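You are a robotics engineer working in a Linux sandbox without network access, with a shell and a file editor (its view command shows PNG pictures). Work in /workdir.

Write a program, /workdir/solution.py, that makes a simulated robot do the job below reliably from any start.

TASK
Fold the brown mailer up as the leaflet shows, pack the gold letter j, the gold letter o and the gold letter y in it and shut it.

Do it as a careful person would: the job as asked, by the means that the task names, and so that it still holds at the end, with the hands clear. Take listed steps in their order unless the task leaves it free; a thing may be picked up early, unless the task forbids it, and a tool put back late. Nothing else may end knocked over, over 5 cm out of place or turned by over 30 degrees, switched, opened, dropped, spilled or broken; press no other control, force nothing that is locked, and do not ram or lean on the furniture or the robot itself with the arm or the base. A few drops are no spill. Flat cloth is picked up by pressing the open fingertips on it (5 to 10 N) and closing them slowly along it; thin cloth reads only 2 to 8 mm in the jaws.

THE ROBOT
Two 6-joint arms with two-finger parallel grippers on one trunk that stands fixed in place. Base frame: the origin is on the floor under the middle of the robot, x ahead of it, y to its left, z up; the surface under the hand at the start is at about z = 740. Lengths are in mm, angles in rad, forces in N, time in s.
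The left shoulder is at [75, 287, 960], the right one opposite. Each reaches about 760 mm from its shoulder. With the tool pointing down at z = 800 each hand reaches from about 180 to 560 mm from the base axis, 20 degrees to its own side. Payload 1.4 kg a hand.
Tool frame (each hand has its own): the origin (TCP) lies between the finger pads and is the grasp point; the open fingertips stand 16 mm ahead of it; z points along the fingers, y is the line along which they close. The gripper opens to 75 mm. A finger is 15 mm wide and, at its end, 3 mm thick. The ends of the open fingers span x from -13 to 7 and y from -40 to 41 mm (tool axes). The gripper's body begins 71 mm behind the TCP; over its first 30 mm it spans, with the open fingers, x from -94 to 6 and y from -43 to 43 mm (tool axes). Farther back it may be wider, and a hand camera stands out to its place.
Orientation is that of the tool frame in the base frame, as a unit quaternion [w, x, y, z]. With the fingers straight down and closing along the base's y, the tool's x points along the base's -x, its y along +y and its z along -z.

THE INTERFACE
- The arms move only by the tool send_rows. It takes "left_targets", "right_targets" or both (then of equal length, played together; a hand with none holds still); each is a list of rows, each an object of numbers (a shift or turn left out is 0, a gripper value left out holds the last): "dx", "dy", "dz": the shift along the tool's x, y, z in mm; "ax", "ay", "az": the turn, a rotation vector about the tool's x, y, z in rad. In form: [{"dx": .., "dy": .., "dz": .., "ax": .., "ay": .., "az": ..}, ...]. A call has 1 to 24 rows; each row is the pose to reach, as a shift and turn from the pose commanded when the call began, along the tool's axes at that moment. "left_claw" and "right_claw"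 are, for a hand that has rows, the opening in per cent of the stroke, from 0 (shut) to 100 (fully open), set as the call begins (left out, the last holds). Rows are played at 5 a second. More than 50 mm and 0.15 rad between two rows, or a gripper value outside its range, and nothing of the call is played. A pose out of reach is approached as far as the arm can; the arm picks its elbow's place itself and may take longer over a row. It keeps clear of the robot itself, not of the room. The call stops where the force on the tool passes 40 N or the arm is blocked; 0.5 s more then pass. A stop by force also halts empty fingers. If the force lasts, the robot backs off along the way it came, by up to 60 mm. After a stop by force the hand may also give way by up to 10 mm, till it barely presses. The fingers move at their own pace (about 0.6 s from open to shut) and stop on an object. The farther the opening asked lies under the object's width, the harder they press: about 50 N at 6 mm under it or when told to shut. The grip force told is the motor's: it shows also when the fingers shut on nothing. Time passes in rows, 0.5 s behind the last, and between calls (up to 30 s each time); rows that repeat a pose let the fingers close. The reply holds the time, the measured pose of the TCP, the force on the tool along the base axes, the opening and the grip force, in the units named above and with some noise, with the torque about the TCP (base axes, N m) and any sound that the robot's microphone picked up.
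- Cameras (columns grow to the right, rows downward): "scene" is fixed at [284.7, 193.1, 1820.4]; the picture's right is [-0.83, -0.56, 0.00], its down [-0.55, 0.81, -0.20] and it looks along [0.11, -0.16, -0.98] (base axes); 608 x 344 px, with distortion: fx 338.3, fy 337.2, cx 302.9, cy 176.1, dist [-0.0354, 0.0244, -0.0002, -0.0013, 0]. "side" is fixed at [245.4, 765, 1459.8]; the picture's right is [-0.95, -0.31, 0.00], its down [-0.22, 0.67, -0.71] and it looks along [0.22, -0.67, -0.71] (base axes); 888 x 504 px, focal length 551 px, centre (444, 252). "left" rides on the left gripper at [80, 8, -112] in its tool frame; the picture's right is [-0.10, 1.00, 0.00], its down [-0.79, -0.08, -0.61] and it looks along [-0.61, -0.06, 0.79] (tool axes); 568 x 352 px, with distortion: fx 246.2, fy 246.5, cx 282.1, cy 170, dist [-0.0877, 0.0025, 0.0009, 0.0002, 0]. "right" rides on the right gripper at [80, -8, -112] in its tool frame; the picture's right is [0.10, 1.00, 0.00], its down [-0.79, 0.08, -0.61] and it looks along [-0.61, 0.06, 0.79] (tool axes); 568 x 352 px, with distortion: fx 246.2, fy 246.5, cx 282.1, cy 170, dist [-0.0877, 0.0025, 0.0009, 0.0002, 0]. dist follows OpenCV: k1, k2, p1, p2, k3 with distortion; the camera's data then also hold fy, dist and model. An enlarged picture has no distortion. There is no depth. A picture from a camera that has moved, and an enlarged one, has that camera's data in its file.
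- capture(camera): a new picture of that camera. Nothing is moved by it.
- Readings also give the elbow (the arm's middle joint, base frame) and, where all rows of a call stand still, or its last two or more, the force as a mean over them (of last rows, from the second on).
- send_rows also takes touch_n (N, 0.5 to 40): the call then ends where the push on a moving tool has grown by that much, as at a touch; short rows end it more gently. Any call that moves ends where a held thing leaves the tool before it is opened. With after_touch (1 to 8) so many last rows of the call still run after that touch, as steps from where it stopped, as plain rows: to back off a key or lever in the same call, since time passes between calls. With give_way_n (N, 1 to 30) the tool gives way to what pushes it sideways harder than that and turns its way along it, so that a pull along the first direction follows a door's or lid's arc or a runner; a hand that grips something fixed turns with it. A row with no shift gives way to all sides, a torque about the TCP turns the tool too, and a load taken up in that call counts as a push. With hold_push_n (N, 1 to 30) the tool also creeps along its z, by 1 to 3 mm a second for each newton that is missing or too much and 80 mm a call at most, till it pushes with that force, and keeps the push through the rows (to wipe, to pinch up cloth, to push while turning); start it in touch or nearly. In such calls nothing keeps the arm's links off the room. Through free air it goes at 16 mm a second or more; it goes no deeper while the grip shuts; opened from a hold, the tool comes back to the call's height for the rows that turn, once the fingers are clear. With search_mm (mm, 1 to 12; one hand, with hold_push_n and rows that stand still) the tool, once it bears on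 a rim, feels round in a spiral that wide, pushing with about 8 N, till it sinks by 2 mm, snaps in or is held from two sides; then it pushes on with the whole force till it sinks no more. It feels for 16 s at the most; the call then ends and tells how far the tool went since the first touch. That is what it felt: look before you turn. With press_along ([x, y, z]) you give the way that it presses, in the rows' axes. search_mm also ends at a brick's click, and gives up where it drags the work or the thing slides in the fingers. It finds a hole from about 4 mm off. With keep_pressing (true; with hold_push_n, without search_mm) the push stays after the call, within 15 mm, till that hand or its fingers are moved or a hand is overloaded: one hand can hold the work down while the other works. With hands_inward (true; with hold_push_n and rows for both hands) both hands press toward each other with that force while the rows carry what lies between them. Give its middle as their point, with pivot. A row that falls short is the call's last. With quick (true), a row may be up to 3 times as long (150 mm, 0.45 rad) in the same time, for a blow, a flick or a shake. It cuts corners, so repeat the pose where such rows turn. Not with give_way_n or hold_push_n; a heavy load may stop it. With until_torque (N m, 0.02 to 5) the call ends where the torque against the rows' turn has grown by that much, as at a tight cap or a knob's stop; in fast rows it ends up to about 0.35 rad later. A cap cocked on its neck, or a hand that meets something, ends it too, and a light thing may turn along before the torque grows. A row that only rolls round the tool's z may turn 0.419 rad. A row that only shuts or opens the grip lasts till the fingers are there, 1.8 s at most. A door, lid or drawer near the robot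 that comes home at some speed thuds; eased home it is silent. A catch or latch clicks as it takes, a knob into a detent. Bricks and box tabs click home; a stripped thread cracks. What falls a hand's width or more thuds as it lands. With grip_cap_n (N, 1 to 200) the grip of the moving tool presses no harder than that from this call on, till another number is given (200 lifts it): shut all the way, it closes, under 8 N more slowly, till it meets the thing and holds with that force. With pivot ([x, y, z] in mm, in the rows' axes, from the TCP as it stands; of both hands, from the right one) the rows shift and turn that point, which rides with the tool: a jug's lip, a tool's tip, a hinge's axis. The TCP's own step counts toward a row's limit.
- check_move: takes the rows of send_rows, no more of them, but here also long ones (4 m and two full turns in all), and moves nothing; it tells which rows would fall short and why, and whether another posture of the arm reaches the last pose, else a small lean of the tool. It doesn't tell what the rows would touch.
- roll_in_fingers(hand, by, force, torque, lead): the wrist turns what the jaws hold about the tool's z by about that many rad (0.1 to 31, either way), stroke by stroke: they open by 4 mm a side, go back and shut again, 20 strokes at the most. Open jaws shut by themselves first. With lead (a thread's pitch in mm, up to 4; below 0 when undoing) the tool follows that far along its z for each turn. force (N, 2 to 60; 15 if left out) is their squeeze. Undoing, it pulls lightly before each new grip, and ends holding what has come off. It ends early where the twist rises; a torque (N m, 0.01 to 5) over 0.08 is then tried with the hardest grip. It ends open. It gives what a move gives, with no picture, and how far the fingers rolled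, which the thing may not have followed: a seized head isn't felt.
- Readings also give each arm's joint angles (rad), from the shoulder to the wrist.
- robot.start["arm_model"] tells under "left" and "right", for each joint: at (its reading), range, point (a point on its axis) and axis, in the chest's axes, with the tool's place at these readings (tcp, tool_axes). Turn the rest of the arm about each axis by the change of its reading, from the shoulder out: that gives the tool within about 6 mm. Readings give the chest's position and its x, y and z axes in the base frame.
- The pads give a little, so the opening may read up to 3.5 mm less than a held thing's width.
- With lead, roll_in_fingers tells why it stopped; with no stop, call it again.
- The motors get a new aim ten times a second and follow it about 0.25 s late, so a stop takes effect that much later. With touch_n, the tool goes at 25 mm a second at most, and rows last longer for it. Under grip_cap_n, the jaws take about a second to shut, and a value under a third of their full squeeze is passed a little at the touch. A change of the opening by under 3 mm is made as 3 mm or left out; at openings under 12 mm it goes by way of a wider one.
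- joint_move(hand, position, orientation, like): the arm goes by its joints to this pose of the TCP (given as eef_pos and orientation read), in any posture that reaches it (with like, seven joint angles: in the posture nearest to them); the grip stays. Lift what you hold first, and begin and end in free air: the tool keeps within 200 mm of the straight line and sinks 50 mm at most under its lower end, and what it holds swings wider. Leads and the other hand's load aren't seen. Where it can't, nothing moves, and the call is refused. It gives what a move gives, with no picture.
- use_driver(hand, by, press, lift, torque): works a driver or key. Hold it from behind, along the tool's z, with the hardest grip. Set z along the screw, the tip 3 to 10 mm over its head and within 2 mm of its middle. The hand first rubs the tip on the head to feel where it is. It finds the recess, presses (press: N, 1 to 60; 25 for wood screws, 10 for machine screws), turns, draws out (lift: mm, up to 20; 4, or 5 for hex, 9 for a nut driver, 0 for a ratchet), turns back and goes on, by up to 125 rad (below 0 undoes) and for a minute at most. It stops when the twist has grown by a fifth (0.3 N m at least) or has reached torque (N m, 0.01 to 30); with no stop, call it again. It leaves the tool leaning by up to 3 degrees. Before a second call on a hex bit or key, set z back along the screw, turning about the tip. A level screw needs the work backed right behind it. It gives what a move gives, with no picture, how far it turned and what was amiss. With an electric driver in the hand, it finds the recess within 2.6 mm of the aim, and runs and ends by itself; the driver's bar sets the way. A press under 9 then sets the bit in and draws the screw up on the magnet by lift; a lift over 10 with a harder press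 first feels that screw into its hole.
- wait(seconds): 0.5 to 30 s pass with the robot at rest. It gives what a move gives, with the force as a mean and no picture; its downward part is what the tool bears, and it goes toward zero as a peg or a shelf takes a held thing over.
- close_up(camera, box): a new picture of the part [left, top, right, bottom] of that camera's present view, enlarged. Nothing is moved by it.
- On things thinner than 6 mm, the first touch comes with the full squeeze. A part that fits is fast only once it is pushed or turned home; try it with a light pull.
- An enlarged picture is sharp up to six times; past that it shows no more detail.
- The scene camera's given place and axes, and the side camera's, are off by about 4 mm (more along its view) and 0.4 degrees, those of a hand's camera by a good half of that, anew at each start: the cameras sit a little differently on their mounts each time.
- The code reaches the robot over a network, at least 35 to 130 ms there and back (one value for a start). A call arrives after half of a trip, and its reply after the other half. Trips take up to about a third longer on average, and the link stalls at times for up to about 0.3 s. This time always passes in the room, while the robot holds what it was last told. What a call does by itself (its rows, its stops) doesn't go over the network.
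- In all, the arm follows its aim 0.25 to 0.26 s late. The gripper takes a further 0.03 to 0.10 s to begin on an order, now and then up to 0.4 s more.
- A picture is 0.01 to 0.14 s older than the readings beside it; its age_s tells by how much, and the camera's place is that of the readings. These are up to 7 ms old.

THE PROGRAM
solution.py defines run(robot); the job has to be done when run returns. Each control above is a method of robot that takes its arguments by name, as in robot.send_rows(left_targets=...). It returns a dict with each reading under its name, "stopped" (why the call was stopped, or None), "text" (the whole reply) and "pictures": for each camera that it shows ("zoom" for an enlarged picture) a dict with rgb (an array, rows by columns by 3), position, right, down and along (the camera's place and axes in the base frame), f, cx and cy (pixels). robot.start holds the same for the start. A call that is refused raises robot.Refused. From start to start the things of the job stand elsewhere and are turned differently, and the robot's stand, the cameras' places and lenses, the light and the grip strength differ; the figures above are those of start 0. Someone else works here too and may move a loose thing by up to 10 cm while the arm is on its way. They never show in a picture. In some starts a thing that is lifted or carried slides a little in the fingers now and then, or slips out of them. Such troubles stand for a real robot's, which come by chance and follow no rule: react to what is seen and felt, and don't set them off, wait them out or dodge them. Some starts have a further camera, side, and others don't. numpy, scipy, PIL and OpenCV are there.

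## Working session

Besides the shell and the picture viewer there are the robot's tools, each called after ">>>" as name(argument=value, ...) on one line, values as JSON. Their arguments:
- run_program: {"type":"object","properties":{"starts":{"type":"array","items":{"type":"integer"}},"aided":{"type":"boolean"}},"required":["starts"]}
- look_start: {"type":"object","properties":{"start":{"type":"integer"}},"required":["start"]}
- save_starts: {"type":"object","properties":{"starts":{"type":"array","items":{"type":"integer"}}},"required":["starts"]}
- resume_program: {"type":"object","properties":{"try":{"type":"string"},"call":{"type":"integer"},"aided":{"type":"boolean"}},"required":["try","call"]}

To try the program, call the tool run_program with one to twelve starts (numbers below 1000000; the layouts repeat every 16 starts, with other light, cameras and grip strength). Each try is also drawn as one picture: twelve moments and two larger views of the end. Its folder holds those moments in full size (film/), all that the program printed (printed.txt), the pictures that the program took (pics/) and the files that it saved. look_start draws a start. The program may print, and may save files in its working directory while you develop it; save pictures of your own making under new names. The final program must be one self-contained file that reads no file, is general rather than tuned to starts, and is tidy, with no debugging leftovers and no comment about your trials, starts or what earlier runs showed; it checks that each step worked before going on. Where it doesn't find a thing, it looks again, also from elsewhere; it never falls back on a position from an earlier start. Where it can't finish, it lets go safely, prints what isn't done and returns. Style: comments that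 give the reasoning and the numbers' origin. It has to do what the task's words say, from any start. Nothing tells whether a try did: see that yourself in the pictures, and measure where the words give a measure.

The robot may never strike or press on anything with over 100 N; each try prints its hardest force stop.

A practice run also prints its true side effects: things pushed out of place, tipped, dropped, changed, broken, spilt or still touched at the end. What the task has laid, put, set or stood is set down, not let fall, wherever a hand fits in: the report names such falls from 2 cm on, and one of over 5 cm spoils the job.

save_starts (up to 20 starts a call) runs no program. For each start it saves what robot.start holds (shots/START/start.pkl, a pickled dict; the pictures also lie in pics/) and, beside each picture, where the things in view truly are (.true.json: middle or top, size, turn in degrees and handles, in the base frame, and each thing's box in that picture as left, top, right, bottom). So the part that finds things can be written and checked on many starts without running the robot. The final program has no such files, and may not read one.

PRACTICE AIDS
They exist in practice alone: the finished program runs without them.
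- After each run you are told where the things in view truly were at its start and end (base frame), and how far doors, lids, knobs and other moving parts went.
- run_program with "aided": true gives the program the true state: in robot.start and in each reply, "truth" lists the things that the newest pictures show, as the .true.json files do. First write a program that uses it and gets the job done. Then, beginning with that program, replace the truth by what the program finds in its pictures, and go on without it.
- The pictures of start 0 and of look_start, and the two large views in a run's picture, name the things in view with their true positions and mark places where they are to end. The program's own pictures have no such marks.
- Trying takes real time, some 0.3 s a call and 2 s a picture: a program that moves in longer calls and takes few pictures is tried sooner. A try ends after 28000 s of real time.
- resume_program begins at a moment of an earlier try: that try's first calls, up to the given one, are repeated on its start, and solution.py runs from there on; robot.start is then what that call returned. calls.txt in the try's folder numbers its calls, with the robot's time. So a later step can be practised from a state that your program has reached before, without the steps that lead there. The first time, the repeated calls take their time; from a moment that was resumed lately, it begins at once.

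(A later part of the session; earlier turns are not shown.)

>>> run_program(starts=[200,201,202,203,204,205,206,207,208,209,210,213], aided=false)

```text
start 200: the program ran to its end; ended at 1049 s after 564 calls; force stops 1, the hardest at 40 N; side effects: none; picture: runs/061_start200/film.png
truly, at the start (base frame, mm): brown mailer middle [385.0, 253.0, 741.0], turned -107.0 degrees; gold letter j middle [399.0, -76.0, 757.0], turned 93.0 degrees; brown mailer inside top [389.0, 252.0, 743.0], turned -107.0 degrees; gold letter o middle [487.0, -72.0, 757.0], turned 93.0 degrees; gold letter y middle [574.0, -67.0, 757.0], turned 93.0 degrees; brown mailer front wall middle [290.0, 281.0, 741.0], turned to 0.0 degrees (shut 90.0, open 0.0); brown mailer back wall middle [480.0, 224.0, 741.0], turned to -0.0 degrees (shut 90.0, open 0.0); brown mailer right outer wall middle [345.0, 123.0, 741.0], turned to 0.0 degrees (shut 90.0, open 0.0); brown mailer right front ear middle [256.0, 164.0, 741.0], turned to -0.0 degrees (shut 90.0, open 0.0); brown mailer right back ear middle [443.0, 107.0, 741.0], turned to 0.0 degrees (shut 90.0, open 0.0); brown mailer right wall top middle [333.0, 84.0, 741.0], turned to 0.0 degrees (shut 90.0, open 0.0); brown mailer left outer wall middle [425.0, 383.0, 741.0], turned to 0.0 degrees (shut 90.0, open 0.0); brown mailer left front ear middle [327.0, 398.0, 741.0], turned to -0.0 degrees (shut 90.0, open 0.0); brown mailer left back ear middle [514.0, 341.0, 741.0], turned to 0.0 degrees (shut 90.0, open 0.0); brown mailer right inner wall middle [322.0, 45.0, 741.0], turned to 0.0 degrees (shut 90.0, open 0.0); brown mailer left wall top middle [437.0, 422.0, 741.0], turned to 0.0 degrees (shut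 90.0, open 0.0)
truly, at the end (base frame, mm): brown mailer middle [500.0, 474.0, 803.0], turned 176.0 degrees; gold letter j middle [442.0, 468.0, 762.0], turned 174.0 degrees; brown mailer inside top [500.0, 473.0, 799.0], turned 176.0 degrees; gold letter o middle [486.0, -69.0, 757.0], turned 90.0 degrees; gold letter y middle [574.0, -67.0, 757.0], turned 93.0 degrees; brown mailer right front ear middle [403.0, 444.0, 837.0], turned to 89.6 degrees (shut 90.0, open 0.0); brown mailer right outer wall middle [399.0, 443.0, 803.0], turned to 89.7 degrees (shut 90.0, open 0.0); brown mailer right inner wall middle [406.0, 443.0, 803.0], turned to 86.4 degrees (shut 90.0, open 0.0); brown mailer right wall top middle [400.0, 406.0, 803.0], turned to 93.1 degrees (shut 90.0, open 0.0); brown mailer right back ear middle [403.0, 445.0, 769.0], turned to 89.6 degrees (shut 90.0, open 0.0); brown mailer front wall middle [498.0, 437.0, 865.0], turned to 89.6 degrees (shut 90.0, open 0.0); brown mailer right lid wing middle [376.0, 347.0, 745.0], turned to 1.1 degrees (shut 90.0, open 0.0); brown mailer back wall middle [498.0, 437.0, 742.0], turned to 90.4 degrees (shut 90.0, open 0.0)
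truly, parts that move: brown mailer front wall turns from 90 (shut) to 0 (open) degrees: 0 at the start, 0 to 92.2 on the way, 89.6 at the end; brown mailer back wall turns from 90 (shut) to 0 (open) degrees: -0 at the start, -0.1 to 91 on the way, 90.4 at the end; brown mailer right outer wall turns from 90 (shut) to 0 (open) degrees: 0 at the start, -0.1 to 90.4 on the way, 89.7 at the end; brown mailer right front ear turns from 90 (shut) to 0 (open) degrees: -0 at the start, -0 to 171.7 on the way, 89.6 at the end; brown mailer right back ear turns from 90 (shut) to 0 (open) degrees: 0 at the start, 0 to 171.5 on the way, 89.6 at the end; brown mailer right wall top turns from 90 (shut) to 0 (open) degrees: 0 at the start, -2.9 to 97.9 on the way, 93.1 at the end; brown mailer left outer wall turns from 90 (shut) to 0 (open) degrees: 0 at the start, -0.1 to 92.9 on the way, 89.6 at the end; brown mailer left front ear turns from 90 (shut) to 0 (open) degrees: -0 at the start, -0 to 172 on the way, 89.6 at the end
Setback in raising front and back and locking the left wall: a wall has slipped from under the finger.
Setback in packing the letters: the mailer does not look as it should.
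Stopped: the mailer cannot be made out.  Not done: packing the letters; folding the lid's wings in; folding the tuck flap; shutting the lid.

start 201: the program ran to its end; ended at 1191 s after 598 calls; force stops 1, the hardest at 40 N; side effects: none; picture: runs/061_start201/film.png
truly, at the start (base frame, mm): brown mailer middle [282.0, 52.0, 741.0], turned -106.0 degrees; gold letter j middle [532.0, -318.0, 757.0], turned -100.0 degrees; brown mailer inside top [285.0, 51.0, 743.0], turned -106.0 degrees; gold letter o middle [445.0, -302.0, 757.0], turned -100.0 degrees; gold letter y middle [359.0, -287.0, 757.0], turned -100.0 degrees; brown mailer right outer wall middle [244.0, -79.0, 741.0], turned to 0.0 degrees (shut 90.0, open 0.0); brown mailer right back ear middle [341.0, -93.0, 741.0], turned to 0.0 degrees (shut 90.0, open 0.0); brown mailer back wall middle [377.0, 24.0, 741.0], turned to -0.0 degrees (shut 90.0, open 0.0); brown mailer right wall top middle [232.0, -118.0, 741.0], turned to 0.0 degrees (shut 90.0, open 0.0); brown mailer right front ear middle [154.0, -39.0, 741.0], turned to -0.0 degrees (shut 90.0, open 0.0); brown mailer front wall middle [187.0, 79.0, 741.0], turned to 0.0 degrees (shut 90.0, open 0.0); brown mailer right inner wall middle [221.0, -157.0, 741.0], turned to 0.0 degrees (shut 90.0, open 0.0); brown mailer right lid wing middle [438.0, -114.0, 741.0], turned to 0.0 degrees (shut 90.0, open 0.0); brown mailer left outer wall middle [320.0, 182.0, 741.0], turned to 0.0 degrees (shut 90.0, open 0.0); brown mailer lid middle [470.0, -3.0, 741.0], turned to -0.0 degrees (shut 90.0, open 0.0); brown mailer left back ear middle [410.0, 142.0, 741.0], turned to 0.0 degrees (shut 90.0, open 0.0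)
truly, at the end (base frame, mm): brown mailer middle [371.0, 150.0, 741.0], turned -89.0 degrees; gold letter j middle [356.0, 103.0, 751.0], turned 2.0 degrees; brown mailer inside top [375.0, 150.0, 743.0], turned -89.0 degrees; gold letter o middle [364.0, 200.0, 751.0], turned -88.0 degrees; gold letter y middle [395.0, 153.0, 751.0], turned -90.0 degrees; brown mailer left wall top middle [369.0, 245.0, 817.0], turned to 86.0 degrees (shut 90.0, open 0.0); brown mailer left front ear middle [334.0, 244.0, 778.0], turned to 89.6 degrees (shut 90.0, open 0.0); brown mailer left outer wall middle [368.0, 249.0, 779.0], turned to 89.7 degrees (shut 90.0, open 0.0); brown mailer left inner wall middle [369.0, 241.0, 780.0], turned to 93.4 degrees (shut 90.0, open 0.0); brown mailer left lid wing middle [370.0, 236.0, 786.0], turned to 93.0 degrees (shut 90.0, open 0.0); brown mailer left back ear middle [402.0, 246.0, 777.0], turned to 89.6 degrees (shut 90.0, open 0.0); order board middle [445.0, -302.0, 744.0], turned -100.0 degrees
truly, parts that move: brown mailer right outer wall turns from 90 (shut) to 0 (open) degrees: 0 at the start, -0.1 to 90.4 on the way, 89.7 at the end; brown mailer right back ear turns from 90 (shut) to 0 (open) degrees: 0 at the start, 0 to 171.6 on the way, 89.6 at the end; brown mailer back wall turns from 90 (shut) to 0 (open) degrees: -0 at the start, -0.1 to 91 on the way, 91 at the end; brown mailer right wall top turns from 90 (shut) to 0 (open) degrees: 0 at the start, -0.6 to 98.1 on the way, 93.6 at the end; brown mailer right front ear turns from 90 (shut) to 0 (open) degrees: -0 at the start, -0 to 171.9 on the way, 89.6 at the end; brown mailer front wall turns from 90 (shut) to 0 (open) degrees: 0 at the start, 0 to 92.2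 on the way, 89.3 at the end; brown mailer right inner wall turns from 90 (shut) to 0 (open) degrees: 0 at the start, 0 to 111.2 on the way, 85.9 at the end; brown mailer right lid wing turns from 90 (shut) to 0 (open) degrees: 0 at the start, 0 to 169.4 on the way, 90.6 at the end
The mailer is folded up, holds the three letters and is shut.

start 202: the program ran to its end; ended at 1125 s after 587 calls; force stops 1, the hardest at 40 N; side effects: none; picture: runs/061_start202/film.png
truly, at the start (base frame, mm): brown mailer middle [358.0, 59.0, 741.0], turned -82.0 degrees; gold letter j middle [638.0, -324.0, 757.0], turned -109.0 degrees; brown mailer inside top [362.0, 60.0, 743.0], turned -82.0 degrees; gold letter o middle [554.0, -295.0, 757.0], turned -109.0 degrees; gold letter y middle [471.0, -267.0, 757.0], turned -109.0 degrees; brown mailer front wall middle [260.0, 46.0, 741.0], turned to 0.0 degrees (shut 90.0, open 0.0); brown mailer right inner wall middle [387.0, -156.0, 741.0], turned to 0.0 degrees (shut 90.0, open 0.0); brown mailer left front ear middle [245.0, 168.0, 741.0], turned to -0.0 degrees (shut 90.0, open 0.0); brown mailer right wall top middle [382.0, -116.0, 741.0], turned to 0.0 degrees (shut 90.0, open 0.0); brown mailer right front ear middle [278.0, -75.0, 741.0], turned to 0.0 degrees (shut 90.0, open 0.0); brown mailer left outer wall middle [340.0, 194.0, 741.0], turned to 0.0 degrees (shut 90.0, open 0.0); brown mailer right outer wall middle [376.0, -75.0, 741.0], turned to 0.0 degrees (shut 90.0, open 0.0); brown mailer left wall top middle [335.0, 235.0, 741.0], turned to 0.0 degrees (shut 90.0, open 0.0); brown mailer back wall middle [457.0, 72.0, 741.0], turned to -0.0 degrees (shut 90.0, open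 0.0); brown mailer left back ear middle [439.0, 194.0, 741.0], turned to 0.0 degrees (shut 90.0, open 0.0); brown mailer left inner wall middle [330.0, 275.0, 741.0], turned to 0.0 degrees (shut 90.0, open 0.0)
truly, at the end (base frame, mm): brown mailer middle [364.0, 141.0, 741.0], turned -89.0 degrees; gold letter j middle [350.0, 91.0, 751.0], turned 2.0 degrees; brown mailer inside top [368.0, 141.0, 743.0], turned -89.0 degrees; gold letter o middle [359.0, 191.0, 751.0], turned -91.0 degrees; gold letter y middle [391.0, 142.0, 751.0], turned -90.0 degrees; brown mailer left wall top middle [363.0, 236.0, 817.0], turned to 86.9 degrees (shut 90.0, open 0.0); brown mailer left front ear middle [329.0, 236.0, 778.0], turned to 89.6 degrees (shut 90.0, open 0.0); brown mailer left outer wall middle [363.0, 239.0, 779.0], turned to 89.6 degrees (shut 90.0, open 0.0); brown mailer left inner wall middle [363.0, 232.0, 780.0], turned to 92.5 degrees (shut 90.0, open 0.0); brown mailer left lid wing middle [364.0, 227.0, 786.0], turned to 91.7 degrees (shut 90.0, open 0.0); brown mailer left back ear middle [396.0, 236.0, 777.0], turned to 89.6 degrees (shut 90.0, open 0.0)
truly, parts that move: brown mailer front wall turns from 90 (shut) to 0 (open) degrees: 0 at the start, -0.1 to 92.2 on the way, 89.3 at the end; brown mailer right inner wall turns from 90 (shut) to 0 (open) degrees: 0 at the start, 0 to 111.1 on the way, 86.3 at the end; brown mailer left front ear turns from 90 (shut) to 0 (open) degrees: -0 at the start, -0 to 172 on the way, 89.6 at the end; brown mailer right wall top turns from 90 (shut) to 0 (open) degrees: 0 at the start, -0.8 to 98.1 on the way, 93.2 at the end; brown mailer right front ear turns from 90 (shut) to 0 (open) degrees: 0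 at the start, 0 to 172 on the way, 89.6 at the end; brown mailer left outer wall turns from 90 (shut) to 0 (open) degrees: 0 at the start, -0.1 to 91.8 on the way, 89.6 at the end; brown mailer right outer wall turns from 90 (shut) to 0 (open) degrees: 0 at the start, -0.1 to 90.4 on the way, 89.7 at the end; brown mailer left wall top turns from 90 (shut) to 0 (open) degrees: 0 at the start, -1 to 98.2 on the way, 86.9 at the end
The mailer is folded up, holds the three letters and is shut.

start 203: the program ran to its end; ended at 1204 s after 625 calls; force stops 1, the hardest at 40 N; side effects: none; picture: runs/061_start203/film.png
truly, at the start (base frame, mm): brown mailer middle [342.0, 130.0, 741.0], turned -72.0 degrees; gold letter j middle [621.0, -191.0, 757.0], turned -88.0 degrees; brown mailer inside top [345.0, 132.0, 743.0], turned -72.0 degrees; gold letter o middle [533.0, -194.0, 757.0], turned -88.0 degrees; gold letter y middle [445.0, -197.0, 757.0], turned -88.0 degrees; brown mailer front wall middle [248.0, 100.0, 741.0], turned to 0.0 degrees (shut 90.0, open 0.0); brown mailer right outer wall middle [383.0, 1.0, 741.0], turned to 0.0 degrees (shut 90.0, open 0.0); brown mailer right front ear middle [286.0, -16.0, 741.0], turned to -0.0 degrees (shut 90.0, open 0.0); brown mailer back wall middle [436.0, 161.0, 741.0], turned to -0.0 degrees (shut 90.0, open 0.0); brown mailer left front ear middle [211.0, 217.0, 741.0], turned to -0.0 degrees (shut 90.0, open 0.0); brown mailer left outer wall middle [300.0, 260.0, 741.0], turned to 0.0 degrees (shut 90.0, open 0.0); brown mailer right wall top middle [396.0, -38.0, 741.0], turned to 0.0 degrees (shut 90.0, open 0.0); brown mailer right back ear middle [472.0, 43.0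, 741.0], turned to 0.0 degrees (shut 90.0, open 0.0); brown mailer left back ear middle [397.0, 277.0, 741.0], turned to 0.0 degrees (shut 90.0, open 0.0); brown mailer left wall top middle [288.0, 299.0, 741.0], turned to 0.0 degrees (shut 90.0, open 0.0); brown mailer right inner wall middle [408.0, -76.0, 741.0], turned to 0.0 degrees (shut 90.0, open 0.0)
truly, at the end (base frame, mm): brown mailer middle [383.0, 150.0, 741.0], turned -91.0 degrees; gold letter j middle [366.0, 102.0, 751.0], turned -1.0 degrees; brown mailer inside top [387.0, 150.0, 743.0], turned -91.0 degrees; gold letter o middle [375.0, 202.0, 751.0], turned -92.0 degrees; gold letter y middle [411.0, 154.0, 751.0], turned -90.0 degrees; brown mailer left wall top middle [385.0, 245.0, 816.0], turned to 92.3 degrees (shut 90.0, open 0.0); brown mailer left front ear middle [351.0, 246.0, 778.0], turned to 89.6 degrees (shut 90.0, open 0.0); brown mailer left outer wall middle [385.0, 249.0, 779.0], turned to 89.7 degrees (shut 90.0, open 0.0); brown mailer left inner wall middle [385.0, 241.0, 779.0], turned to 87.1 degrees (shut 90.0, open 0.0); brown mailer left lid wing middle [387.0, 236.0, 786.0], turned to 92.9 degrees (shut 90.0, open 0.0); brown mailer left back ear middle [418.0, 244.0, 777.0], turned to 89.6 degrees (shut 90.0, open 0.0)
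truly, parts that move: brown mailer front wall turns from 90 (shut) to 0 (open) degrees: 0 at the start, 0 to 92.2 on the way, 89.4 at the end; brown mailer right outer wall turns from 90 (shut) to 0 (open) degrees: 0 at the start, -0.1 to 90.4 on the way, 89.7 at the end; brown mailer right front ear turns from 90 (shut) to 0 (open) degrees: -0 at the start, -0 to 172 on the way, 89.6 at the end; brown mailer back wall turns from 90 (shut) to 0 (open) degrees: -0 at the start, -0.4 to 91 on the way, 91 at the end; brown mailer left front ear turns from 90 (shut) to 0 (open) degrees: -0 at the start, -0 to 172 on the way, 89.6 at the end; brown mailer left outer wall turns from 90 (shut) to 0 (open) degrees: 0 at the start, -0.1 to 93.6 on the way, 89.7 at the end; brown mailer right wall top turns from 90 (shut) to 0 (open) degrees: 0 at the start, -1.3 to 98.1 on the way, 93 at the end; brown mailer right back ear turns from 90 (shut) to 0 (open) degrees: 0 at the start, 0 to 172 on the way, 89.6 at the end
The mailer is folded up, holds the three letters and is shut.

start 204: the program ran to its end; ended at 1280 s after 694 calls; force stops 1, the hardest at 40 N; side effects: none; picture: runs/061_start204/film.png
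truly, at the start (base frame, mm): brown mailer middle [412.0, 170.0, 741.0], turned -68.0 degrees; gold letter j middle [549.0, -147.0, 757.0], turned -92.0 degrees; brown mailer inside top [416.0, 171.0, 743.0], turned -68.0 degrees; gold letter o middle [462.0, -144.0, 757.0], turned -92.0 degrees; gold letter y middle [374.0, -140.0, 757.0], turned -92.0 degrees; brown mailer front wall middle [321.0, 132.0, 741.0], turned to 0.0 degrees (shut 90.0, open 0.0); brown mailer right front ear middle [369.0, 19.0, 741.0], turned to -0.0 degrees (shut 90.0, open 0.0); brown mailer left front ear middle [275.0, 246.0, 741.0], turned to -0.0 degrees (shut 90.0, open 0.0); brown mailer right outer wall middle [464.0, 44.0, 741.0], turned to 0.0 degrees (shut 90.0, open 0.0); brown mailer left outer wall middle [360.0, 296.0, 741.0], turned to 0.0 degrees (shut 90.0, open 0.0); brown mailer right wall top middle [480.0, 6.0, 741.0], turned to 0.0 degrees (shut 90.0, open 0.0); brown mailer back wall middle [504.0, 208.0, 741.0], turned to -0.0 degrees (shut 90.0, open 0.0); brown mailer left wall top middle [345.0, 333.0, 741.0], turned to 0.0 degrees (shut 90.0, open 0.0); brown mailer right inner wall middle [495.0, -31.0, 741.0], turned to 0.0 degrees (shut 90.0, open 0.0); brown mailer right back ear middle [549.0, 94.0, 741.0], turned to 0.0 degrees (shut 90.0, open 0.0); brown mailer left back ear middle [456.0, 320.0, 741.0], turned to 0.0 degrees (shut 90.0, open 0.0)
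truly, at the end (base frame, mm): brown mailer middle [395.0, 210.0, 741.0], turned -79.0 degrees; gold letter j middle [544.0, -142.0, 757.0], turned -93.0 degrees; brown mailer inside top [399.0, 211.0, 743.0], turned -79.0 degrees; gold letter o middle [462.0, -143.0, 757.0], turned -92.0 degrees; gold letter y middle [374.0, -140.0, 757.0], turned -92.0 degrees; brown mailer left wall top middle [377.0, 304.0, 817.0], turned to 87.7 degrees (shut 90.0, open 0.0); brown mailer left lid wing middle [447.0, 337.0, 875.0], turned to -0.5 degrees (shut 90.0, open 0.0); brown mailer left front ear middle [344.0, 298.0, 778.0], turned to 89.6 degrees (shut 90.0, open 0.0); brown mailer left outer wall middle [377.0, 307.0, 779.0], turned to 89.6 degrees (shut 90.0, open 0.0); brown mailer left inner wall middle [378.0, 300.0, 780.0], turned to 91.7 degrees (shut 90.0, open 0.0); brown mailer left back ear middle [411.0, 310.0, 778.0], turned to 89.6 degrees (shut 90.0, open 0.0); brown mailer tuck flap middle [448.0, 220.0, 942.0], turned to 87.6 degrees (shut 90.0, open 0.0); brown mailer front wall middle [335.0, 199.0, 779.0], turned to 90.3 degrees (shut 90.0, open 0.0)
truly, parts that move: brown mailer front wall turns from 90 (shut) to 0 (open) degrees: 0 at the start, -0.1 to 92.2 on the way, 90.3 at the end; brown mailer right front ear turns from 90 (shut) to 0 (open) degrees: -0 at the start, -0 to 171.8 on the way, 89.6 at the end; brown mailer left front ear turns from 90 (shut) to 0 (open) degrees: -0 at the start, -0 to 172 on the way, 89.6 at the end; brown mailer right outer wall turns from 90 (shut) to 0 (open) degrees: 0 at the start, -0.1 to 90.4 on the way, 89.6 at the end; brown mailer left outer wall turns from 90 (shut) to 0 (open) degrees: 0 at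 the start, -0.1 to 90.8 on the way, 89.6 at the end; brown mailer right wall top turns from 90 (shut) to 0 (open) degrees: 0 at the start, -0.8 to 98 on the way, 92.2 at the end; brown mailer back wall turns from 90 (shut) to 0 (open) degrees: -0 at the start, -0.1 to 89.8 on the way, 89.8 at the end; brown mailer left wall top turns from 90 (shut) to 0 (open) degrees: 0 at the start, -0.6 to 98.1 on the way, 87.7 at the end
Setback in raising front and back and locking the left wall: a wall has slipped from under the finger.
Setback in locking the right wall: the mailer has been moved.
Setback in packing the letters: the fingers missed the card.
Setback in packing the letters: the right arm cannot get there: it found no way there; nothing moved.
Setback in packing the letters: the fingers missed the card.
Setback in packing the letters: a pose was out of the right arm's reach.
Setback in packing the letters: a pose was out of the right arm's reach.
Stopped: packing the letters did not work in five attempts.  Not done: packing the letters; folding the lid's wings in; folding the tuck flap; shutting the lid.

start 205: the program ran to its end; ended at 1123 s after 567 calls; force stops 1, the hardest at 40 N; side effects: none; picture: runs/061_start205/film.png
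truly, at the start (base frame, mm): brown mailer middle [376.0, 173.0, 741.0], turned -105.0 degrees; gold letter j middle [461.0, -167.0, 757.0], turned 72.0 degrees; brown mailer inside top [379.0, 172.0, 743.0], turned -105.0 degrees; gold letter o middle [544.0, -194.0, 757.0], turned 72.0 degrees; gold letter y middle [628.0, -222.0, 757.0], turned 72.0 degrees; brown mailer front wall middle [280.0, 198.0, 741.0], turned to 0.0 degrees (shut 90.0, open 0.0); brown mailer right front ear middle [250.0, 80.0, 741.0], turned to -0.0 degrees (shut 90.0, open 0.0); brown mailer right outer wall middle [341.0, 42.0, 741.0], turned to 0.0 degrees (shut 90.0, open 0.0); brown mailer right wall top middle [330.0, 2.0, 741.0], turned to 0.0 degrees (shut 90.0, open 0.0); brown mailer left front ear middle [313.0, 317.0, 741.0], turned to -0.0 degrees (shut 90.0, open 0.0); brown mailer back wall middle [471.0, 148.0, 741.0], turned to -0.0 degrees (shut 90.0, open 0.0); brown mailer right back ear middle [438.0, 29.0, 741.0], turned to 0.0 degrees (shut 90.0, open 0.0); brown mailer right inner wall middle [320.0, -37.0, 741.0], turned to 0.0 degrees (shut 90.0, open 0.0); brown mailer left outer wall middle [410.0, 304.0, 741.0], turned to 0.0 degrees (shut 90.0, open 0.0); brown mailer left wall top middle [421.0, 344.0, 741.0], turned to 0.0 degrees (shut 90.0, open 0.0); brown mailer left back ear middle [501.0, 266.0, 741.0], turned to 0.0 degrees (shut 90.0, open 0.0)
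truly, at the end (base frame, mm): brown mailer middle [378.0, 146.0, 741.0], turned -91.0 degrees; gold letter j middle [405.0, 151.0, 751.0], turned 179.0 degrees; brown mailer inside top [382.0, 146.0, 743.0], turned -91.0 degrees; gold letter o middle [361.0, 196.0, 751.0], turned 93.0 degrees; gold letter y middle [362.0, 99.0, 751.0], turned 91.0 degrees; brown mailer left wall top middle [379.0, 241.0, 816.0], turned to 91.5 degrees (shut 90.0, open 0.0); brown mailer left front ear middle [345.0, 242.0, 778.0], turned to 89.6 degrees (shut 90.0, open 0.0); brown mailer left outer wall middle [379.0, 245.0, 779.0], turned to 89.6 degrees (shut 90.0, open 0.0); brown mailer left inner wall middle [379.0, 237.0, 779.0], turned to 88.0 degrees (shut 90.0, open 0.0); brown mailer left lid wing middle [380.0, 231.0, 786.0], turned to 93.1 degrees (shut 90.0, open 0.0); brown mailer left back ear middle [412.0, 241.0, 777.0], turned to 89.6 degrees (shut 90.0, open 0.0)
truly, parts that move: brown mailer front wall turns from 90 (shut) to 0 (open) degrees: 0 at the start, 0 to 92.2 on the way, 89.3 at the end; brown mailer right front ear turns from 90 (shut) to 0 (open) degrees: -0 at the start, -0 to 171.8 on the way, 89.6 at the end; brown mailer right outer wall turns from 90 (shut) to 0 (open) degrees: 0 at the start, -0.1 to 90.4 on the way, 89.7 at the end; brown mailer right wall top turns from 90 (shut) to 0 (open) degrees: 0 at the start, -0.4 to 96.6 on the way, 93 at the end; brown mailer left front ear turns from 90 (shut) to 0 (open) degrees: -0 at the start, -0 to 172 on the way, 89.6 at the end; brown mailer back wall turns from 90 (shut) to 0 (open) degrees: -0 at the start, -0.3 to 91 on the way, 91 at the end; brown mailer right back ear turns from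 90 (shut) to 0 (open) degrees: 0 at the start, 0 to 171.9 on the way, 89.6 at the end; brown mailer right inner wall turns from 90 (shut) to 0 (open) degrees: 0 at the start, 0 to 109.8 on the way, 86.4 at the end
The mailer is folded up, holds the three letters and is shut.

start 206: the program ran to its end; ended at 891 s after 493 calls; force stops 2, the hardest at 47 N; side effects: none; picture: runs/061_start206/film.png
truly, at the start (base frame, mm): brown mailer middle [394.0, 278.0, 741.0], turned -77.0 degrees; gold letter j middle [557.0, -138.0, 757.0], turned 165.0 degrees; brown mailer inside top [398.0, 278.0, 743.0], turned -77.0 degrees; gold letter o middle [580.0, -53.0, 757.0], turned 165.0 degrees; gold letter y middle [602.0, 32.0, 757.0], turned 165.0 degrees; brown mailer front wall middle [297.0, 256.0, 741.0], turned to 0.0 degrees (shut 90.0, open 0.0); brown mailer right front ear middle [325.0, 136.0, 741.0], turned to -0.0 degrees (shut 90.0, open 0.0); brown mailer right outer wall middle [424.0, 145.0, 741.0], turned to 0.0 degrees (shut 90.0, open 0.0); brown mailer left front ear middle [271.0, 376.0, 741.0], turned to -0.0 degrees (shut 90.0, open 0.0); brown mailer right wall top middle [433.0, 105.0, 741.0], turned to 0.0 degrees (shut 90.0, open 0.0); brown mailer back wall middle [490.0, 299.0, 741.0], turned to -0.0 degrees (shut 90.0, open 0.0); brown mailer left outer wall middle [364.0, 410.0, 741.0], turned to 0.0 degrees (shut 90.0, open 0.0); brown mailer right back ear middle [516.0, 179.0, 741.0], turned to 0.0 degrees (shut 90.0, open 0.0); brown mailer right inner wall middle [441.0, 66.0, 741.0], turned to 0.0 degrees (shut 90.0, open 0.0); brown mailer left wall top middle [355.0, 450.0, 741.0], turned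 to 0.0 degrees (shut 90.0, open 0.0); brown mailer left back ear middle [462.0, 419.0, 741.0], turned to 0.0 degrees (shut 90.0, open 0.0)
truly, at the end (base frame, mm): brown mailer middle [515.0, 228.0, 742.0], turned -67.0 degrees; gold letter j middle [557.0, -138.0, 757.0], turned 165.0 degrees; brown mailer inside top [518.0, 230.0, 743.0], turned -67.0 degrees; gold letter o middle [580.0, -53.0, 757.0], turned 165.0 degrees; gold letter y middle [603.0, 32.0, 757.0], turned 164.0 degrees; brown mailer left inner wall middle [456.0, 364.0, 823.0], turned to 20.3 degrees (shut 90.0, open 0.0); brown mailer left wall top middle [451.0, 376.0, 785.0], turned to 59.0 degrees (shut 90.0, open 0.0); brown mailer left front ear middle [411.0, 288.0, 786.0], turned to 87.6 degrees (shut 90.0, open 0.0); brown mailer left outer wall middle [463.0, 348.0, 762.0], turned to 32.6 degrees (shut 90.0, open 0.0)
truly, parts that move: brown mailer front wall turns from 90 (shut) to 0 (open) degrees: 0 at the start, 0 to 92.2 on the way, 40.1 at the end; brown mailer right front ear turns from 90 (shut) to 0 (open) degrees: -0 at the start, -0 to 172 on the way, 85.6 at the end; brown mailer right outer wall turns from 90 (shut) to 0 (open) degrees: 0 at the start, -0.1 to 51.1 on the way, 17.2 at the end; brown mailer left front ear turns from 90 (shut) to 0 (open) degrees: -0 at the start, -0 to 172 on the way, 87.6 at the end; brown mailer right wall top turns from 90 (shut) to 0 (open) degrees: 0 at the start, -0.9 to 9.3 on the way, 0.5 at the end; brown mailer back wall turns from 90 (shut) to 0 (open) degrees: -0 at the start, -0.3 to 88.1 on the way, 37.6 at the end; brown mailer left outer wall turns from 90 (shut) to 0 (open) degrees: 0 at the start, -0.1 to 93.3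 on the way, 32.6 at the end; brown mailer right back ear turns from 90 (shut) to 0 (open) degrees: 0 at the start, 0 to 157.5 on the way, 80.7 at the end
Setback in raising front and back and locking the left wall: the left hand is blocked.
Setback in raising front and back and locking the left wall: the mailer has been moved.
Setback in raising front and back and locking the left wall: the flap does not come up.
Setback in raising front and back and locking the left wall: the flap does not come up.
Setback in raising front and back and locking the left wall: the mailer has been moved.
Stopped: raising front and back and locking the left wall did not work in five attempts.  Not done: raising front and back and locking the left wall; locking the right wall; packing the letters; folding the lid's wings in; folding the tuck flap; shutting the lid.

start 207: the program ran to its end; ended at 1094 s after 567 calls; force stops 0; side effects: none; picture: runs/061_start207/film.png
truly, at the start (base frame, mm): brown mailer middle [365.0, 119.0, 741.0], turned -82.0 degrees; gold letter j middle [487.0, -324.0, 757.0], turned -130.0 degrees; brown mailer inside top [368.0, 120.0, 743.0], turned -82.0 degrees; gold letter o middle [420.0, -267.0, 757.0], turned -130.0 degrees; gold letter y middle [352.0, -211.0, 757.0], turned -130.0 degrees; brown mailer front wall middle [267.0, 105.0, 741.0], turned to 0.0 degrees (shut 90.0, open 0.0); brown mailer right front ear middle [286.0, -17.0, 741.0], turned to -0.0 degrees (shut 90.0, open 0.0); order board middle [420.0, -267.0, 744.0], turned -130.0 degrees; brown mailer left front ear middle [250.0, 226.0, 741.0], turned to -0.0 degrees (shut 90.0, open 0.0); brown mailer right outer wall middle [384.0, -16.0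, 741.0], turned to 0.0 degrees (shut 90.0, open 0.0); brown mailer right inner wall middle [396.0, -96.0, 741.0], turned to 0.0 degrees (shut 90.0, open 0.0); brown mailer right wall top middle [390.0, -56.0, 741.0], turned to 0.0 degrees (shut 90.0, open 0.0); brown mailer left outer wall middle [345.0, 254.0, 741.0], turned to 0.0 degrees (shut 90.0, open 0.0); brown mailer back wall middle [463.0, 133.0, 741.0], turned to -0.0 degrees (shut 90.0, open 0.0); brown mailer right back ear middle [479.0, 12.0, 741.0], turned to 0.0 degrees (shut 90.0, open 0.0); brown mailer left wall top middle [339.0, 294.0, 741.0], turned to 0.0 degrees (shut 90.0, open 0.0)
truly, at the end (base frame, mm): brown mailer middle [381.0, 152.0, 741.0], turned -88.0 degrees; gold letter j middle [367.0, 110.0, 751.0], turned 3.0 degrees; brown mailer inside top [385.0, 152.0, 743.0], turned -88.0 degrees; gold letter o middle [375.0, 205.0, 751.0], turned -88.0 degrees; gold letter y middle [397.0, 163.0, 751.0], turned -87.0 degrees; brown mailer left wall top middle [378.0, 247.0, 817.0], turned to 86.3 degrees (shut 90.0, open 0.0); brown mailer left front ear middle [344.0, 246.0, 778.0], turned to 89.6 degrees (shut 90.0, open 0.0); brown mailer left outer wall middle [378.0, 250.0, 779.0], turned to 89.7 degrees (shut 90.0, open 0.0); brown mailer left inner wall middle [379.0, 243.0, 780.0], turned to 93.2 degrees (shut 90.0, open 0.0); brown mailer left lid wing middle [380.0, 238.0, 786.0], turned to 92.8 degrees (shut 90.0, open 0.0); brown mailer left back ear middle [412.0, 248.0, 777.0], turned to 89.6 degrees (shut 90.0, open 0.0); order board middle [420.0, -267.0, 744.0], turned -130.0 degrees
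truly, parts that move: brown mailer front wall turns from 90 (shut) to 0 (open) degrees: 0 at the start, -0.1 to 92.2 on the way, 89.3 at the end; brown mailer right front ear turns from 90 (shut) to 0 (open) degrees: -0 at the start, -0 to 171.9 on the way, 89.6 at the end; brown mailer left front ear turns from 90 (shut) to 0 (open) degrees: -0 at the start, -0 to 172 on the way, 89.6 at the end; brown mailer right outer wall turns from 90 (shut) to 0 (open) degrees: 0 at the start, -0.2 to 90.4 on the way, 89.7 at the end; brown mailer right inner wall turns from 90 (shut) to 0 (open) degrees: 0 at the start, 0 to 110.7 on the way, 86.3 at the end; brown mailer right wall top turns from 90 (shut) to 0 (open) degrees: 0 at the start, -2.7 to 97.8 on the way, 93.1 at the end; brown mailer left outer wall turns from 90 (shut) to 0 (open) degrees: 0 at the start, -0.3 to 91.3 on the way, 89.7 at the end; brown mailer back wall turns from 90 (shut) to 0 (open) degrees: -0 at the start, -0.1 to 91 on the way, 91 at the end
The mailer is folded up, holds the three letters and is shut.

start 208: the program ran to its end; ended at 1130 s after 601 calls; force stops 2, the hardest at 40 N; side effects: none; picture: runs/061_start208/film.png
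truly, at the start (base frame, mm): brown mailer middle [359.0, 178.0, 741.0], turned -94.0 degrees; gold letter j middle [430.0, -298.0, 757.0], turned -148.0 degrees; brown mailer inside top [363.0, 177.0, 743.0], turned -94.0 degrees; gold letter o middle [384.0, -223.0, 757.0], turned -148.0 degrees; gold letter y middle [338.0, -148.0, 757.0], turned -148.0 degrees; brown mailer front wall middle [260.0, 184.0, 741.0], turned to 0.0 degrees (shut 90.0, open 0.0); brown mailer right front ear middle [253.0, 62.0, 741.0], turned to -0.0 degrees (shut 90.0, open 0.0); brown mailer right outer wall middle [350.0, 42.0, 741.0], turned to 0.0 degrees (shut 90.0, open 0.0); brown mailer right inner wall middle [345.0, -39.0, 741.0], turned to 0.0 degrees (shut 90.0, open 0.0); brown mailer right wall top middle [347.0, 1.0, 741.0], turned to 0.0 degrees (shut 90.0, open 0.0); brown mailer back wall middle [458.0, 171.0, 741.0], turned to -0.0 degrees (shut 90.0, open 0.0); brown mailer right back ear middle [448.0, 49.0, 741.0], turned to 0.0 degrees (shut 90.0, open 0.0); order board middle [384.0, -223.0, 744.0], turned -148.0 degrees; brown mailer left front ear middle [269.0, 306.0, 741.0], turned to -0.0 degrees (shut 90.0, open 0.0); brown mailer left outer wall middle [368.0, 313.0, 741.0], turned to 0.0 degrees (shut 90.0, open 0.0); brown mailer left back ear middle [464.0, 294.0, 741.0], turned to 0.0 degrees (shut 90.0, open 0.0)
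truly, at the end (base frame, mm): brown mailer middle [376.0, 148.0, 741.0], turned -90.0 degrees; gold letter j middle [360.0, 108.0, 751.0], turned 2.0 degrees; brown mailer inside top [380.0, 148.0, 743.0], turned -90.0 degrees; gold letter o middle [374.0, 198.0, 751.0], turned -91.0 degrees; gold letter y middle [378.0, 153.0, 751.0], turned 90.0 degrees; brown mailer left wall top middle [377.0, 243.0, 817.0], turned to 86.9 degrees (shut 90.0, open 0.0); brown mailer left front ear middle [343.0, 243.0, 778.0], turned to 89.6 degrees (shut 90.0, open 0.0); brown mailer left outer wall middle [377.0, 246.0, 779.0], turned to 89.6 degrees (shut 90.0, open 0.0); brown mailer left inner wall middle [377.0, 239.0, 780.0], turned to 92.5 degrees (shut 90.0, open 0.0); brown mailer left lid wing middle [379.0, 233.0, 786.0], turned to 92.1 degrees (shut 90.0, open 0.0); brown mailer left back ear middle [410.0, 242.0, 777.0], turned to 89.6 degrees (shut 90.0, open 0.0)
truly, parts that move: brown mailer front wall turns from 90 (shut) to 0 (open) degrees: 0 at the start, 0 to 92.2 on the way, 89.3 at the end; brown mailer right front ear turns from 90 (shut) to 0 (open) degrees: -0 at the start, -0 to 171.8 on the way, 89.6 at the end; brown mailer right outer wall turns from 90 (shut) to 0 (open) degrees: 0 at the start, -0.1 to 90.4 on the way, 89.7 at the end; brown mailer right inner wall turns from 90 (shut) to 0 (open) degrees: 0 at the start, 0 to 111.4 on the way, 86 at the end; brown mailer right wall top turns from 90 (shut) to 0 (open) degrees: 0 at the start, -2 to 97.7 on the way, 93.4 at the end; brown mailer back wall turns from 90 (shut) to 0 (open) degrees: -0 at the start, -0.3 to 91 on the way, 91 at the end; brown mailer right back ear turns from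 90 (shut) to 0 (open) degrees: 0 at the start, 0 to 170.8 on the way, 89.6 at the end; brown mailer left front ear turns from 90 (shut) to 0 (open) degrees: -0 at the start, -0 to 172 on the way, 89.6 at the end
Setback in packing the letters: the letter o is not in the fingers.
The mailer is folded up, holds the three letters and is shut.

start 209: the program ran to its end; ended at 1254 s after 648 calls; force stops 2, the hardest at 41 N; side effects: none; picture: runs/061_start209/film.png
truly, at the start (base frame, mm): brown mailer middle [452.0, 265.0, 741.0], turned -81.0 degrees; gold letter j middle [440.0, -59.0, 757.0], turned 97.0 degrees; brown mailer inside top [456.0, 266.0, 743.0], turned -81.0 degrees; gold letter o middle [528.0, -49.0, 757.0], turned 97.0 degrees; gold letter y middle [615.0, -38.0, 757.0], turned 97.0 degrees; brown mailer right front ear middle [374.0, 129.0, 741.0], turned to -0.0 degrees (shut 90.0, open 0.0); brown mailer front wall middle [354.0, 250.0, 741.0], turned to 0.0 degrees (shut 90.0, open 0.0); brown mailer right outer wall middle [473.0, 131.0, 741.0], turned to 0.0 degrees (shut 90.0, open 0.0); brown mailer right wall top middle [479.0, 91.0, 741.0], turned to 0.0 degrees (shut 90.0, open 0.0); brown mailer left front ear middle [336.0, 371.0, 741.0], turned to -0.0 degrees (shut 90.0, open 0.0); brown mailer right inner wall middle [486.0, 51.0, 741.0], turned to 0.0 degrees (shut 90.0, open 0.0); brown mailer left outer wall middle [431.0, 400.0, 741.0], turned to 0.0 degrees (shut 90.0, open 0.0); brown mailer right back ear middle [567.0, 159.0, 741.0], turned to 0.0 degrees (shut 90.0, open 0.0); brown mailer back wall middle [550.0, 281.0, 741.0], turned to -0.0 degrees (shut 90.0, open 0.0); brown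 mailer left wall top middle [424.0, 440.0, 741.0], turned to 0.0 degrees (shut 90.0, open 0.0); order board middle [528.0, -49.0, 744.0], turned 97.0 degrees
truly, at the end (base frame, mm): brown mailer middle [362.0, 149.0, 741.0], turned -90.0 degrees; gold letter j middle [392.0, 147.0, 751.0], turned 180.0 degrees; brown mailer inside top [366.0, 149.0, 743.0], turned -90.0 degrees; gold letter o middle [358.0, 199.0, 751.0], turned 91.0 degrees; gold letter y middle [356.0, 93.0, 751.0], turned 89.0 degrees; brown mailer left wall top middle [362.0, 245.0, 817.0], turned to 85.1 degrees (shut 90.0, open 0.0); brown mailer left front ear middle [327.0, 244.0, 778.0], turned to 89.6 degrees (shut 90.0, open 0.0); brown mailer left outer wall middle [362.0, 248.0, 779.0], turned to 89.7 degrees (shut 90.0, open 0.0); brown mailer left inner wall middle [362.0, 241.0, 780.0], turned to 94.3 degrees (shut 90.0, open 0.0); brown mailer left lid wing middle [363.0, 235.0, 786.0], turned to 92.7 degrees (shut 90.0, open 0.0); brown mailer left back ear middle [395.0, 245.0, 777.0], turned to 89.6 degrees (shut 90.0, open 0.0)
truly, parts that move: brown mailer right front ear turns from 90 (shut) to 0 (open) degrees: -0 at the start, -0 to 171.4 on the way, 89.6 at the end; brown mailer front wall turns from 90 (shut) to 0 (open) degrees: 0 at the start, -0.2 to 92.2 on the way, 89.3 at the end; brown mailer right outer wall turns from 90 (shut) to 0 (open) degrees: 0 at the start, -0.1 to 90.4 on the way, 89.6 at the end; brown mailer right wall top turns from 90 (shut) to 0 (open) degrees: 0 at the start, -2.4 to 98.1 on the way, 92.1 at the end; brown mailer left front ear turns from 90 (shut) to 0 (open) degrees: -0 at the start, -0 to 172 on the way, 89.6 at the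 end; brown mailer right inner wall turns from 90 (shut) to 0 (open) degrees: 0 at the start, 0 to 110.9 on the way, 87.4 at the end; brown mailer left outer wall turns from 90 (shut) to 0 (open) degrees: 0 at the start, -0.1 to 92.4 on the way, 89.7 at the end; brown mailer right back ear turns from 90 (shut) to 0 (open) degrees: 0 at the start, 0 to 160.4 on the way, 89.6 at the end
Setback in packing the letters: the right arm cannot get there: it found no way there; nothing moved.
The mailer is folded up, holds the three letters and is shut.

start 210: the program ran to its end; ended at 1170 s after 607 calls; force stops 2, the hardest at 40 N; side effects: none; picture: runs/061_start210/film.png
truly, at the start (base frame, mm): brown mailer middle [335.0, 117.0, 741.0], turned -68.0 degrees; gold letter j middle [534.0, -303.0, 757.0], turned -117.0 degrees; brown mailer inside top [339.0, 119.0, 743.0], turned -68.0 degrees; gold letter o middle [456.0, -263.0, 757.0], turned -117.0 degrees; gold letter y middle [377.0, -223.0, 757.0], turned -117.0 degrees; brown mailer front wall middle [243.0, 80.0, 741.0], turned to 0.0 degrees (shut 90.0, open 0.0); brown mailer right front ear middle [291.0, -33.0, 741.0], turned to -0.0 degrees (shut 90.0, open 0.0); brown mailer right outer wall middle [386.0, -9.0, 741.0], turned to 0.0 degrees (shut 90.0, open 0.0); brown mailer right wall top middle [402.0, -46.0, 741.0], turned to 0.0 degrees (shut 90.0, open 0.0); brown mailer left front ear middle [198.0, 194.0, 741.0], turned to -0.0 degrees (shut 90.0, open 0.0); brown mailer back wall middle [427.0, 155.0, 741.0], turned to -0.0 degrees (shut 90.0, open 0.0); brown mailer right inner wall middle [417.0, -84.0, 741.0], turned to 0.0 degrees (shut 90.0, open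 0.0); brown mailer left outer wall middle [284.0, 243.0, 741.0], turned to 0.0 degrees (shut 90.0, open 0.0); brown mailer right back ear middle [472.0, 41.0, 741.0], turned to 0.0 degrees (shut 90.0, open 0.0); brown mailer left wall top middle [268.0, 281.0, 741.0], turned to 0.0 degrees (shut 90.0, open 0.0); brown mailer left back ear middle [379.0, 268.0, 741.0], turned to 0.0 degrees (shut 90.0, open 0.0)
truly, at the end (base frame, mm): brown mailer middle [373.0, 145.0, 741.0], turned -91.0 degrees; gold letter j middle [355.0, 97.0, 751.0], turned 2.0 degrees; brown mailer inside top [377.0, 145.0, 743.0], turned -91.0 degrees; gold letter o middle [371.0, 194.0, 751.0], turned -92.0 degrees; gold letter y middle [400.0, 148.0, 751.0], turned -92.0 degrees; brown mailer left wall top middle [375.0, 240.0, 817.0], turned to 87.3 degrees (shut 90.0, open 0.0); brown mailer left front ear middle [341.0, 241.0, 778.0], turned to 89.6 degrees (shut 90.0, open 0.0); brown mailer left outer wall middle [375.0, 244.0, 779.0], turned to 89.6 degrees (shut 90.0, open 0.0); brown mailer left inner wall middle [375.0, 236.0, 780.0], turned to 92.1 degrees (shut 90.0, open 0.0); brown mailer left lid wing middle [376.0, 231.0, 786.0], turned to 92.7 degrees (shut 90.0, open 0.0); brown mailer left back ear middle [408.0, 240.0, 777.0], turned to 89.6 degrees (shut 90.0, open 0.0)
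truly, parts that move: brown mailer front wall turns from 90 (shut) to 0 (open) degrees: 0 at the start, 0 to 92.2 on the way, 89.3 at the end; brown mailer right front ear turns from 90 (shut) to 0 (open) degrees: -0 at the start, -0 to 172 on the way, 89.6 at the end; brown mailer right outer wall turns from 90 (shut) to 0 (open) degrees: 0 at the start, -0.1 to 90.4 on the way, 89.7 at the end; brown mailer right wall top turns from 90 (shut) to 0 (open) degrees: 0 at the start, -1 to 98 on the way, 92.5 at the end; brown mailer left front ear turns from 90 (shut) to 0 (open) degrees: -0 at the start, -0 to 172 on the way, 89.6 at the end; brown mailer back wall turns from 90 (shut) to 0 (open) degrees: -0 at the start, -0.2 to 91 on the way, 91 at the end; brown mailer right inner wall turns from 90 (shut) to 0 (open) degrees: 0 at the start, 0 to 112.2 on the way, 86.9 at the end; brown mailer left outer wall turns from 90 (shut) to 0 (open) degrees: 0 at the start, -0.1 to 90.4 on the way, 89.6 at the end
The mailer is folded up, holds the three letters and is shut.

start 213: the program ran to its end; ended at 1258 s after 656 calls; force stops 1, the hardest at 40 N; side effects: none; picture: runs/061_start213/film.png
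truly, at the start (base frame, mm): brown mailer middle [372.0, 174.0, 741.0], turned -87.0 degrees; gold letter j middle [246.0, -182.0, 757.0], turned 91.0 degrees; brown mailer inside top [376.0, 174.0, 743.0], turned -87.0 degrees; gold letter o middle [334.0, -181.0, 757.0], turned 91.0 degrees; gold letter y middle [422.0, -180.0, 757.0], turned 91.0 degrees; brown mailer right front ear middle [280.0, 46.0, 741.0], turned to -0.0 degrees (shut 90.0, open 0.0); order board middle [334.0, -181.0, 744.0], turned 91.0 degrees; brown mailer front wall middle [273.0, 169.0, 741.0], turned to 0.0 degrees (shut 90.0, open 0.0); brown mailer right inner wall middle [382.0, -43.0, 741.0], turned to 0.0 degrees (shut 90.0, open 0.0); brown mailer right outer wall middle [378.0, 38.0, 741.0], turned to 0.0 degrees (shut 90.0, open 0.0); brown mailer right wall top middle [380.0, -3.0, 741.0], turned to 0.0 degrees (shut 90.0, open 0.0); brown mailer left front ear middle [269.0, 291.0, 741.0], turned to -0.0 degrees (shut 90.0, open 0.0); brown mailer right back ear middle [475.0, 56.0, 741.0], turned to 0.0 degrees (shut 90.0, open 0.0); brown mailer back wall middle [471.0, 178.0, 741.0], turned to -0.0 degrees (shut 90.0, open 0.0); brown mailer left outer wall middle [365.0, 309.0, 741.0], turned to 0.0 degrees (shut 90.0, open 0.0); brown mailer left wall top middle [363.0, 350.0, 741.0], turned to 0.0 degrees (shut 90.0, open 0.0)
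truly, at the end (base frame, mm): brown mailer middle [385.0, 138.0, 741.0], turned -93.0 degrees; gold letter j middle [407.0, 132.0, 751.0], turned 178.0 degrees; brown mailer inside top [389.0, 138.0, 743.0], turned -93.0 degrees; gold letter o middle [357.0, 89.0, 751.0], turned 76.0 degrees; gold letter y middle [363.0, 193.0, 751.0], turned 85.0 degrees; brown mailer left wall top middle [390.0, 233.0, 817.0], turned to 89.3 degrees (shut 90.0, open 0.0); brown mailer left front ear middle [356.0, 235.0, 778.0], turned to 89.6 degrees (shut 90.0, open 0.0); brown mailer left outer wall middle [390.0, 236.0, 779.0], turned to 89.6 degrees (shut 90.0, open 0.0); brown mailer left inner wall middle [390.0, 229.0, 780.0], turned to 90.1 degrees (shut 90.0, open 0.0); brown mailer left lid wing middle [391.0, 223.0, 786.0], turned to 93.0 degrees (shut 90.0, open 0.0); brown mailer left back ear middle [423.0, 231.0, 777.0], turned to 89.6 degrees (shut 90.0, open 0.0)
truly, parts that move: brown mailer right front ear turns from 90 (shut) to 0 (open) degrees: -0 at the start, -0 to 172 on the way, 89.6 at the end; brown mailer front wall turns from 90 (shut) to 0 (open) degrees: 0 at the start, 0 to 92.2 on the way, 89.3 at the end; brown mailer right inner wall turns from 90 (shut) to 0 (open) degrees: 0 at the start, 0 to 110.7 on the way, 86.2 at the end; brown mailer right outer wall turns from 90 (shut) to 0 (open) degrees: 0 at the start, -0.1 to 90.4 on the way, 89.7 at the end; brown mailer right wall top turns from 90 (shut) to 0 (open) degrees: 0 at the start, -1.5 to 98 on the way, 93.3 at the end; brown mailer left front ear turns from 90 (shut) to 0 (open) degrees: -0 at the start, -0 to 172 on the way, 89.6 at the end; brown mailer right back ear turns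 from 90 (shut) to 0 (open) degrees: 0 at the start, 0 to 172 on the way, 89.6 at the end; brown mailer back wall turns from 90 (shut) to 0 (open) degrees: -0 at the start, -0.2 to 91 on the way, 91 at the end
Setback in packing the letters: the letter o is not in the fingers.
The mailer is folded up, holds the three letters and is shut.
```

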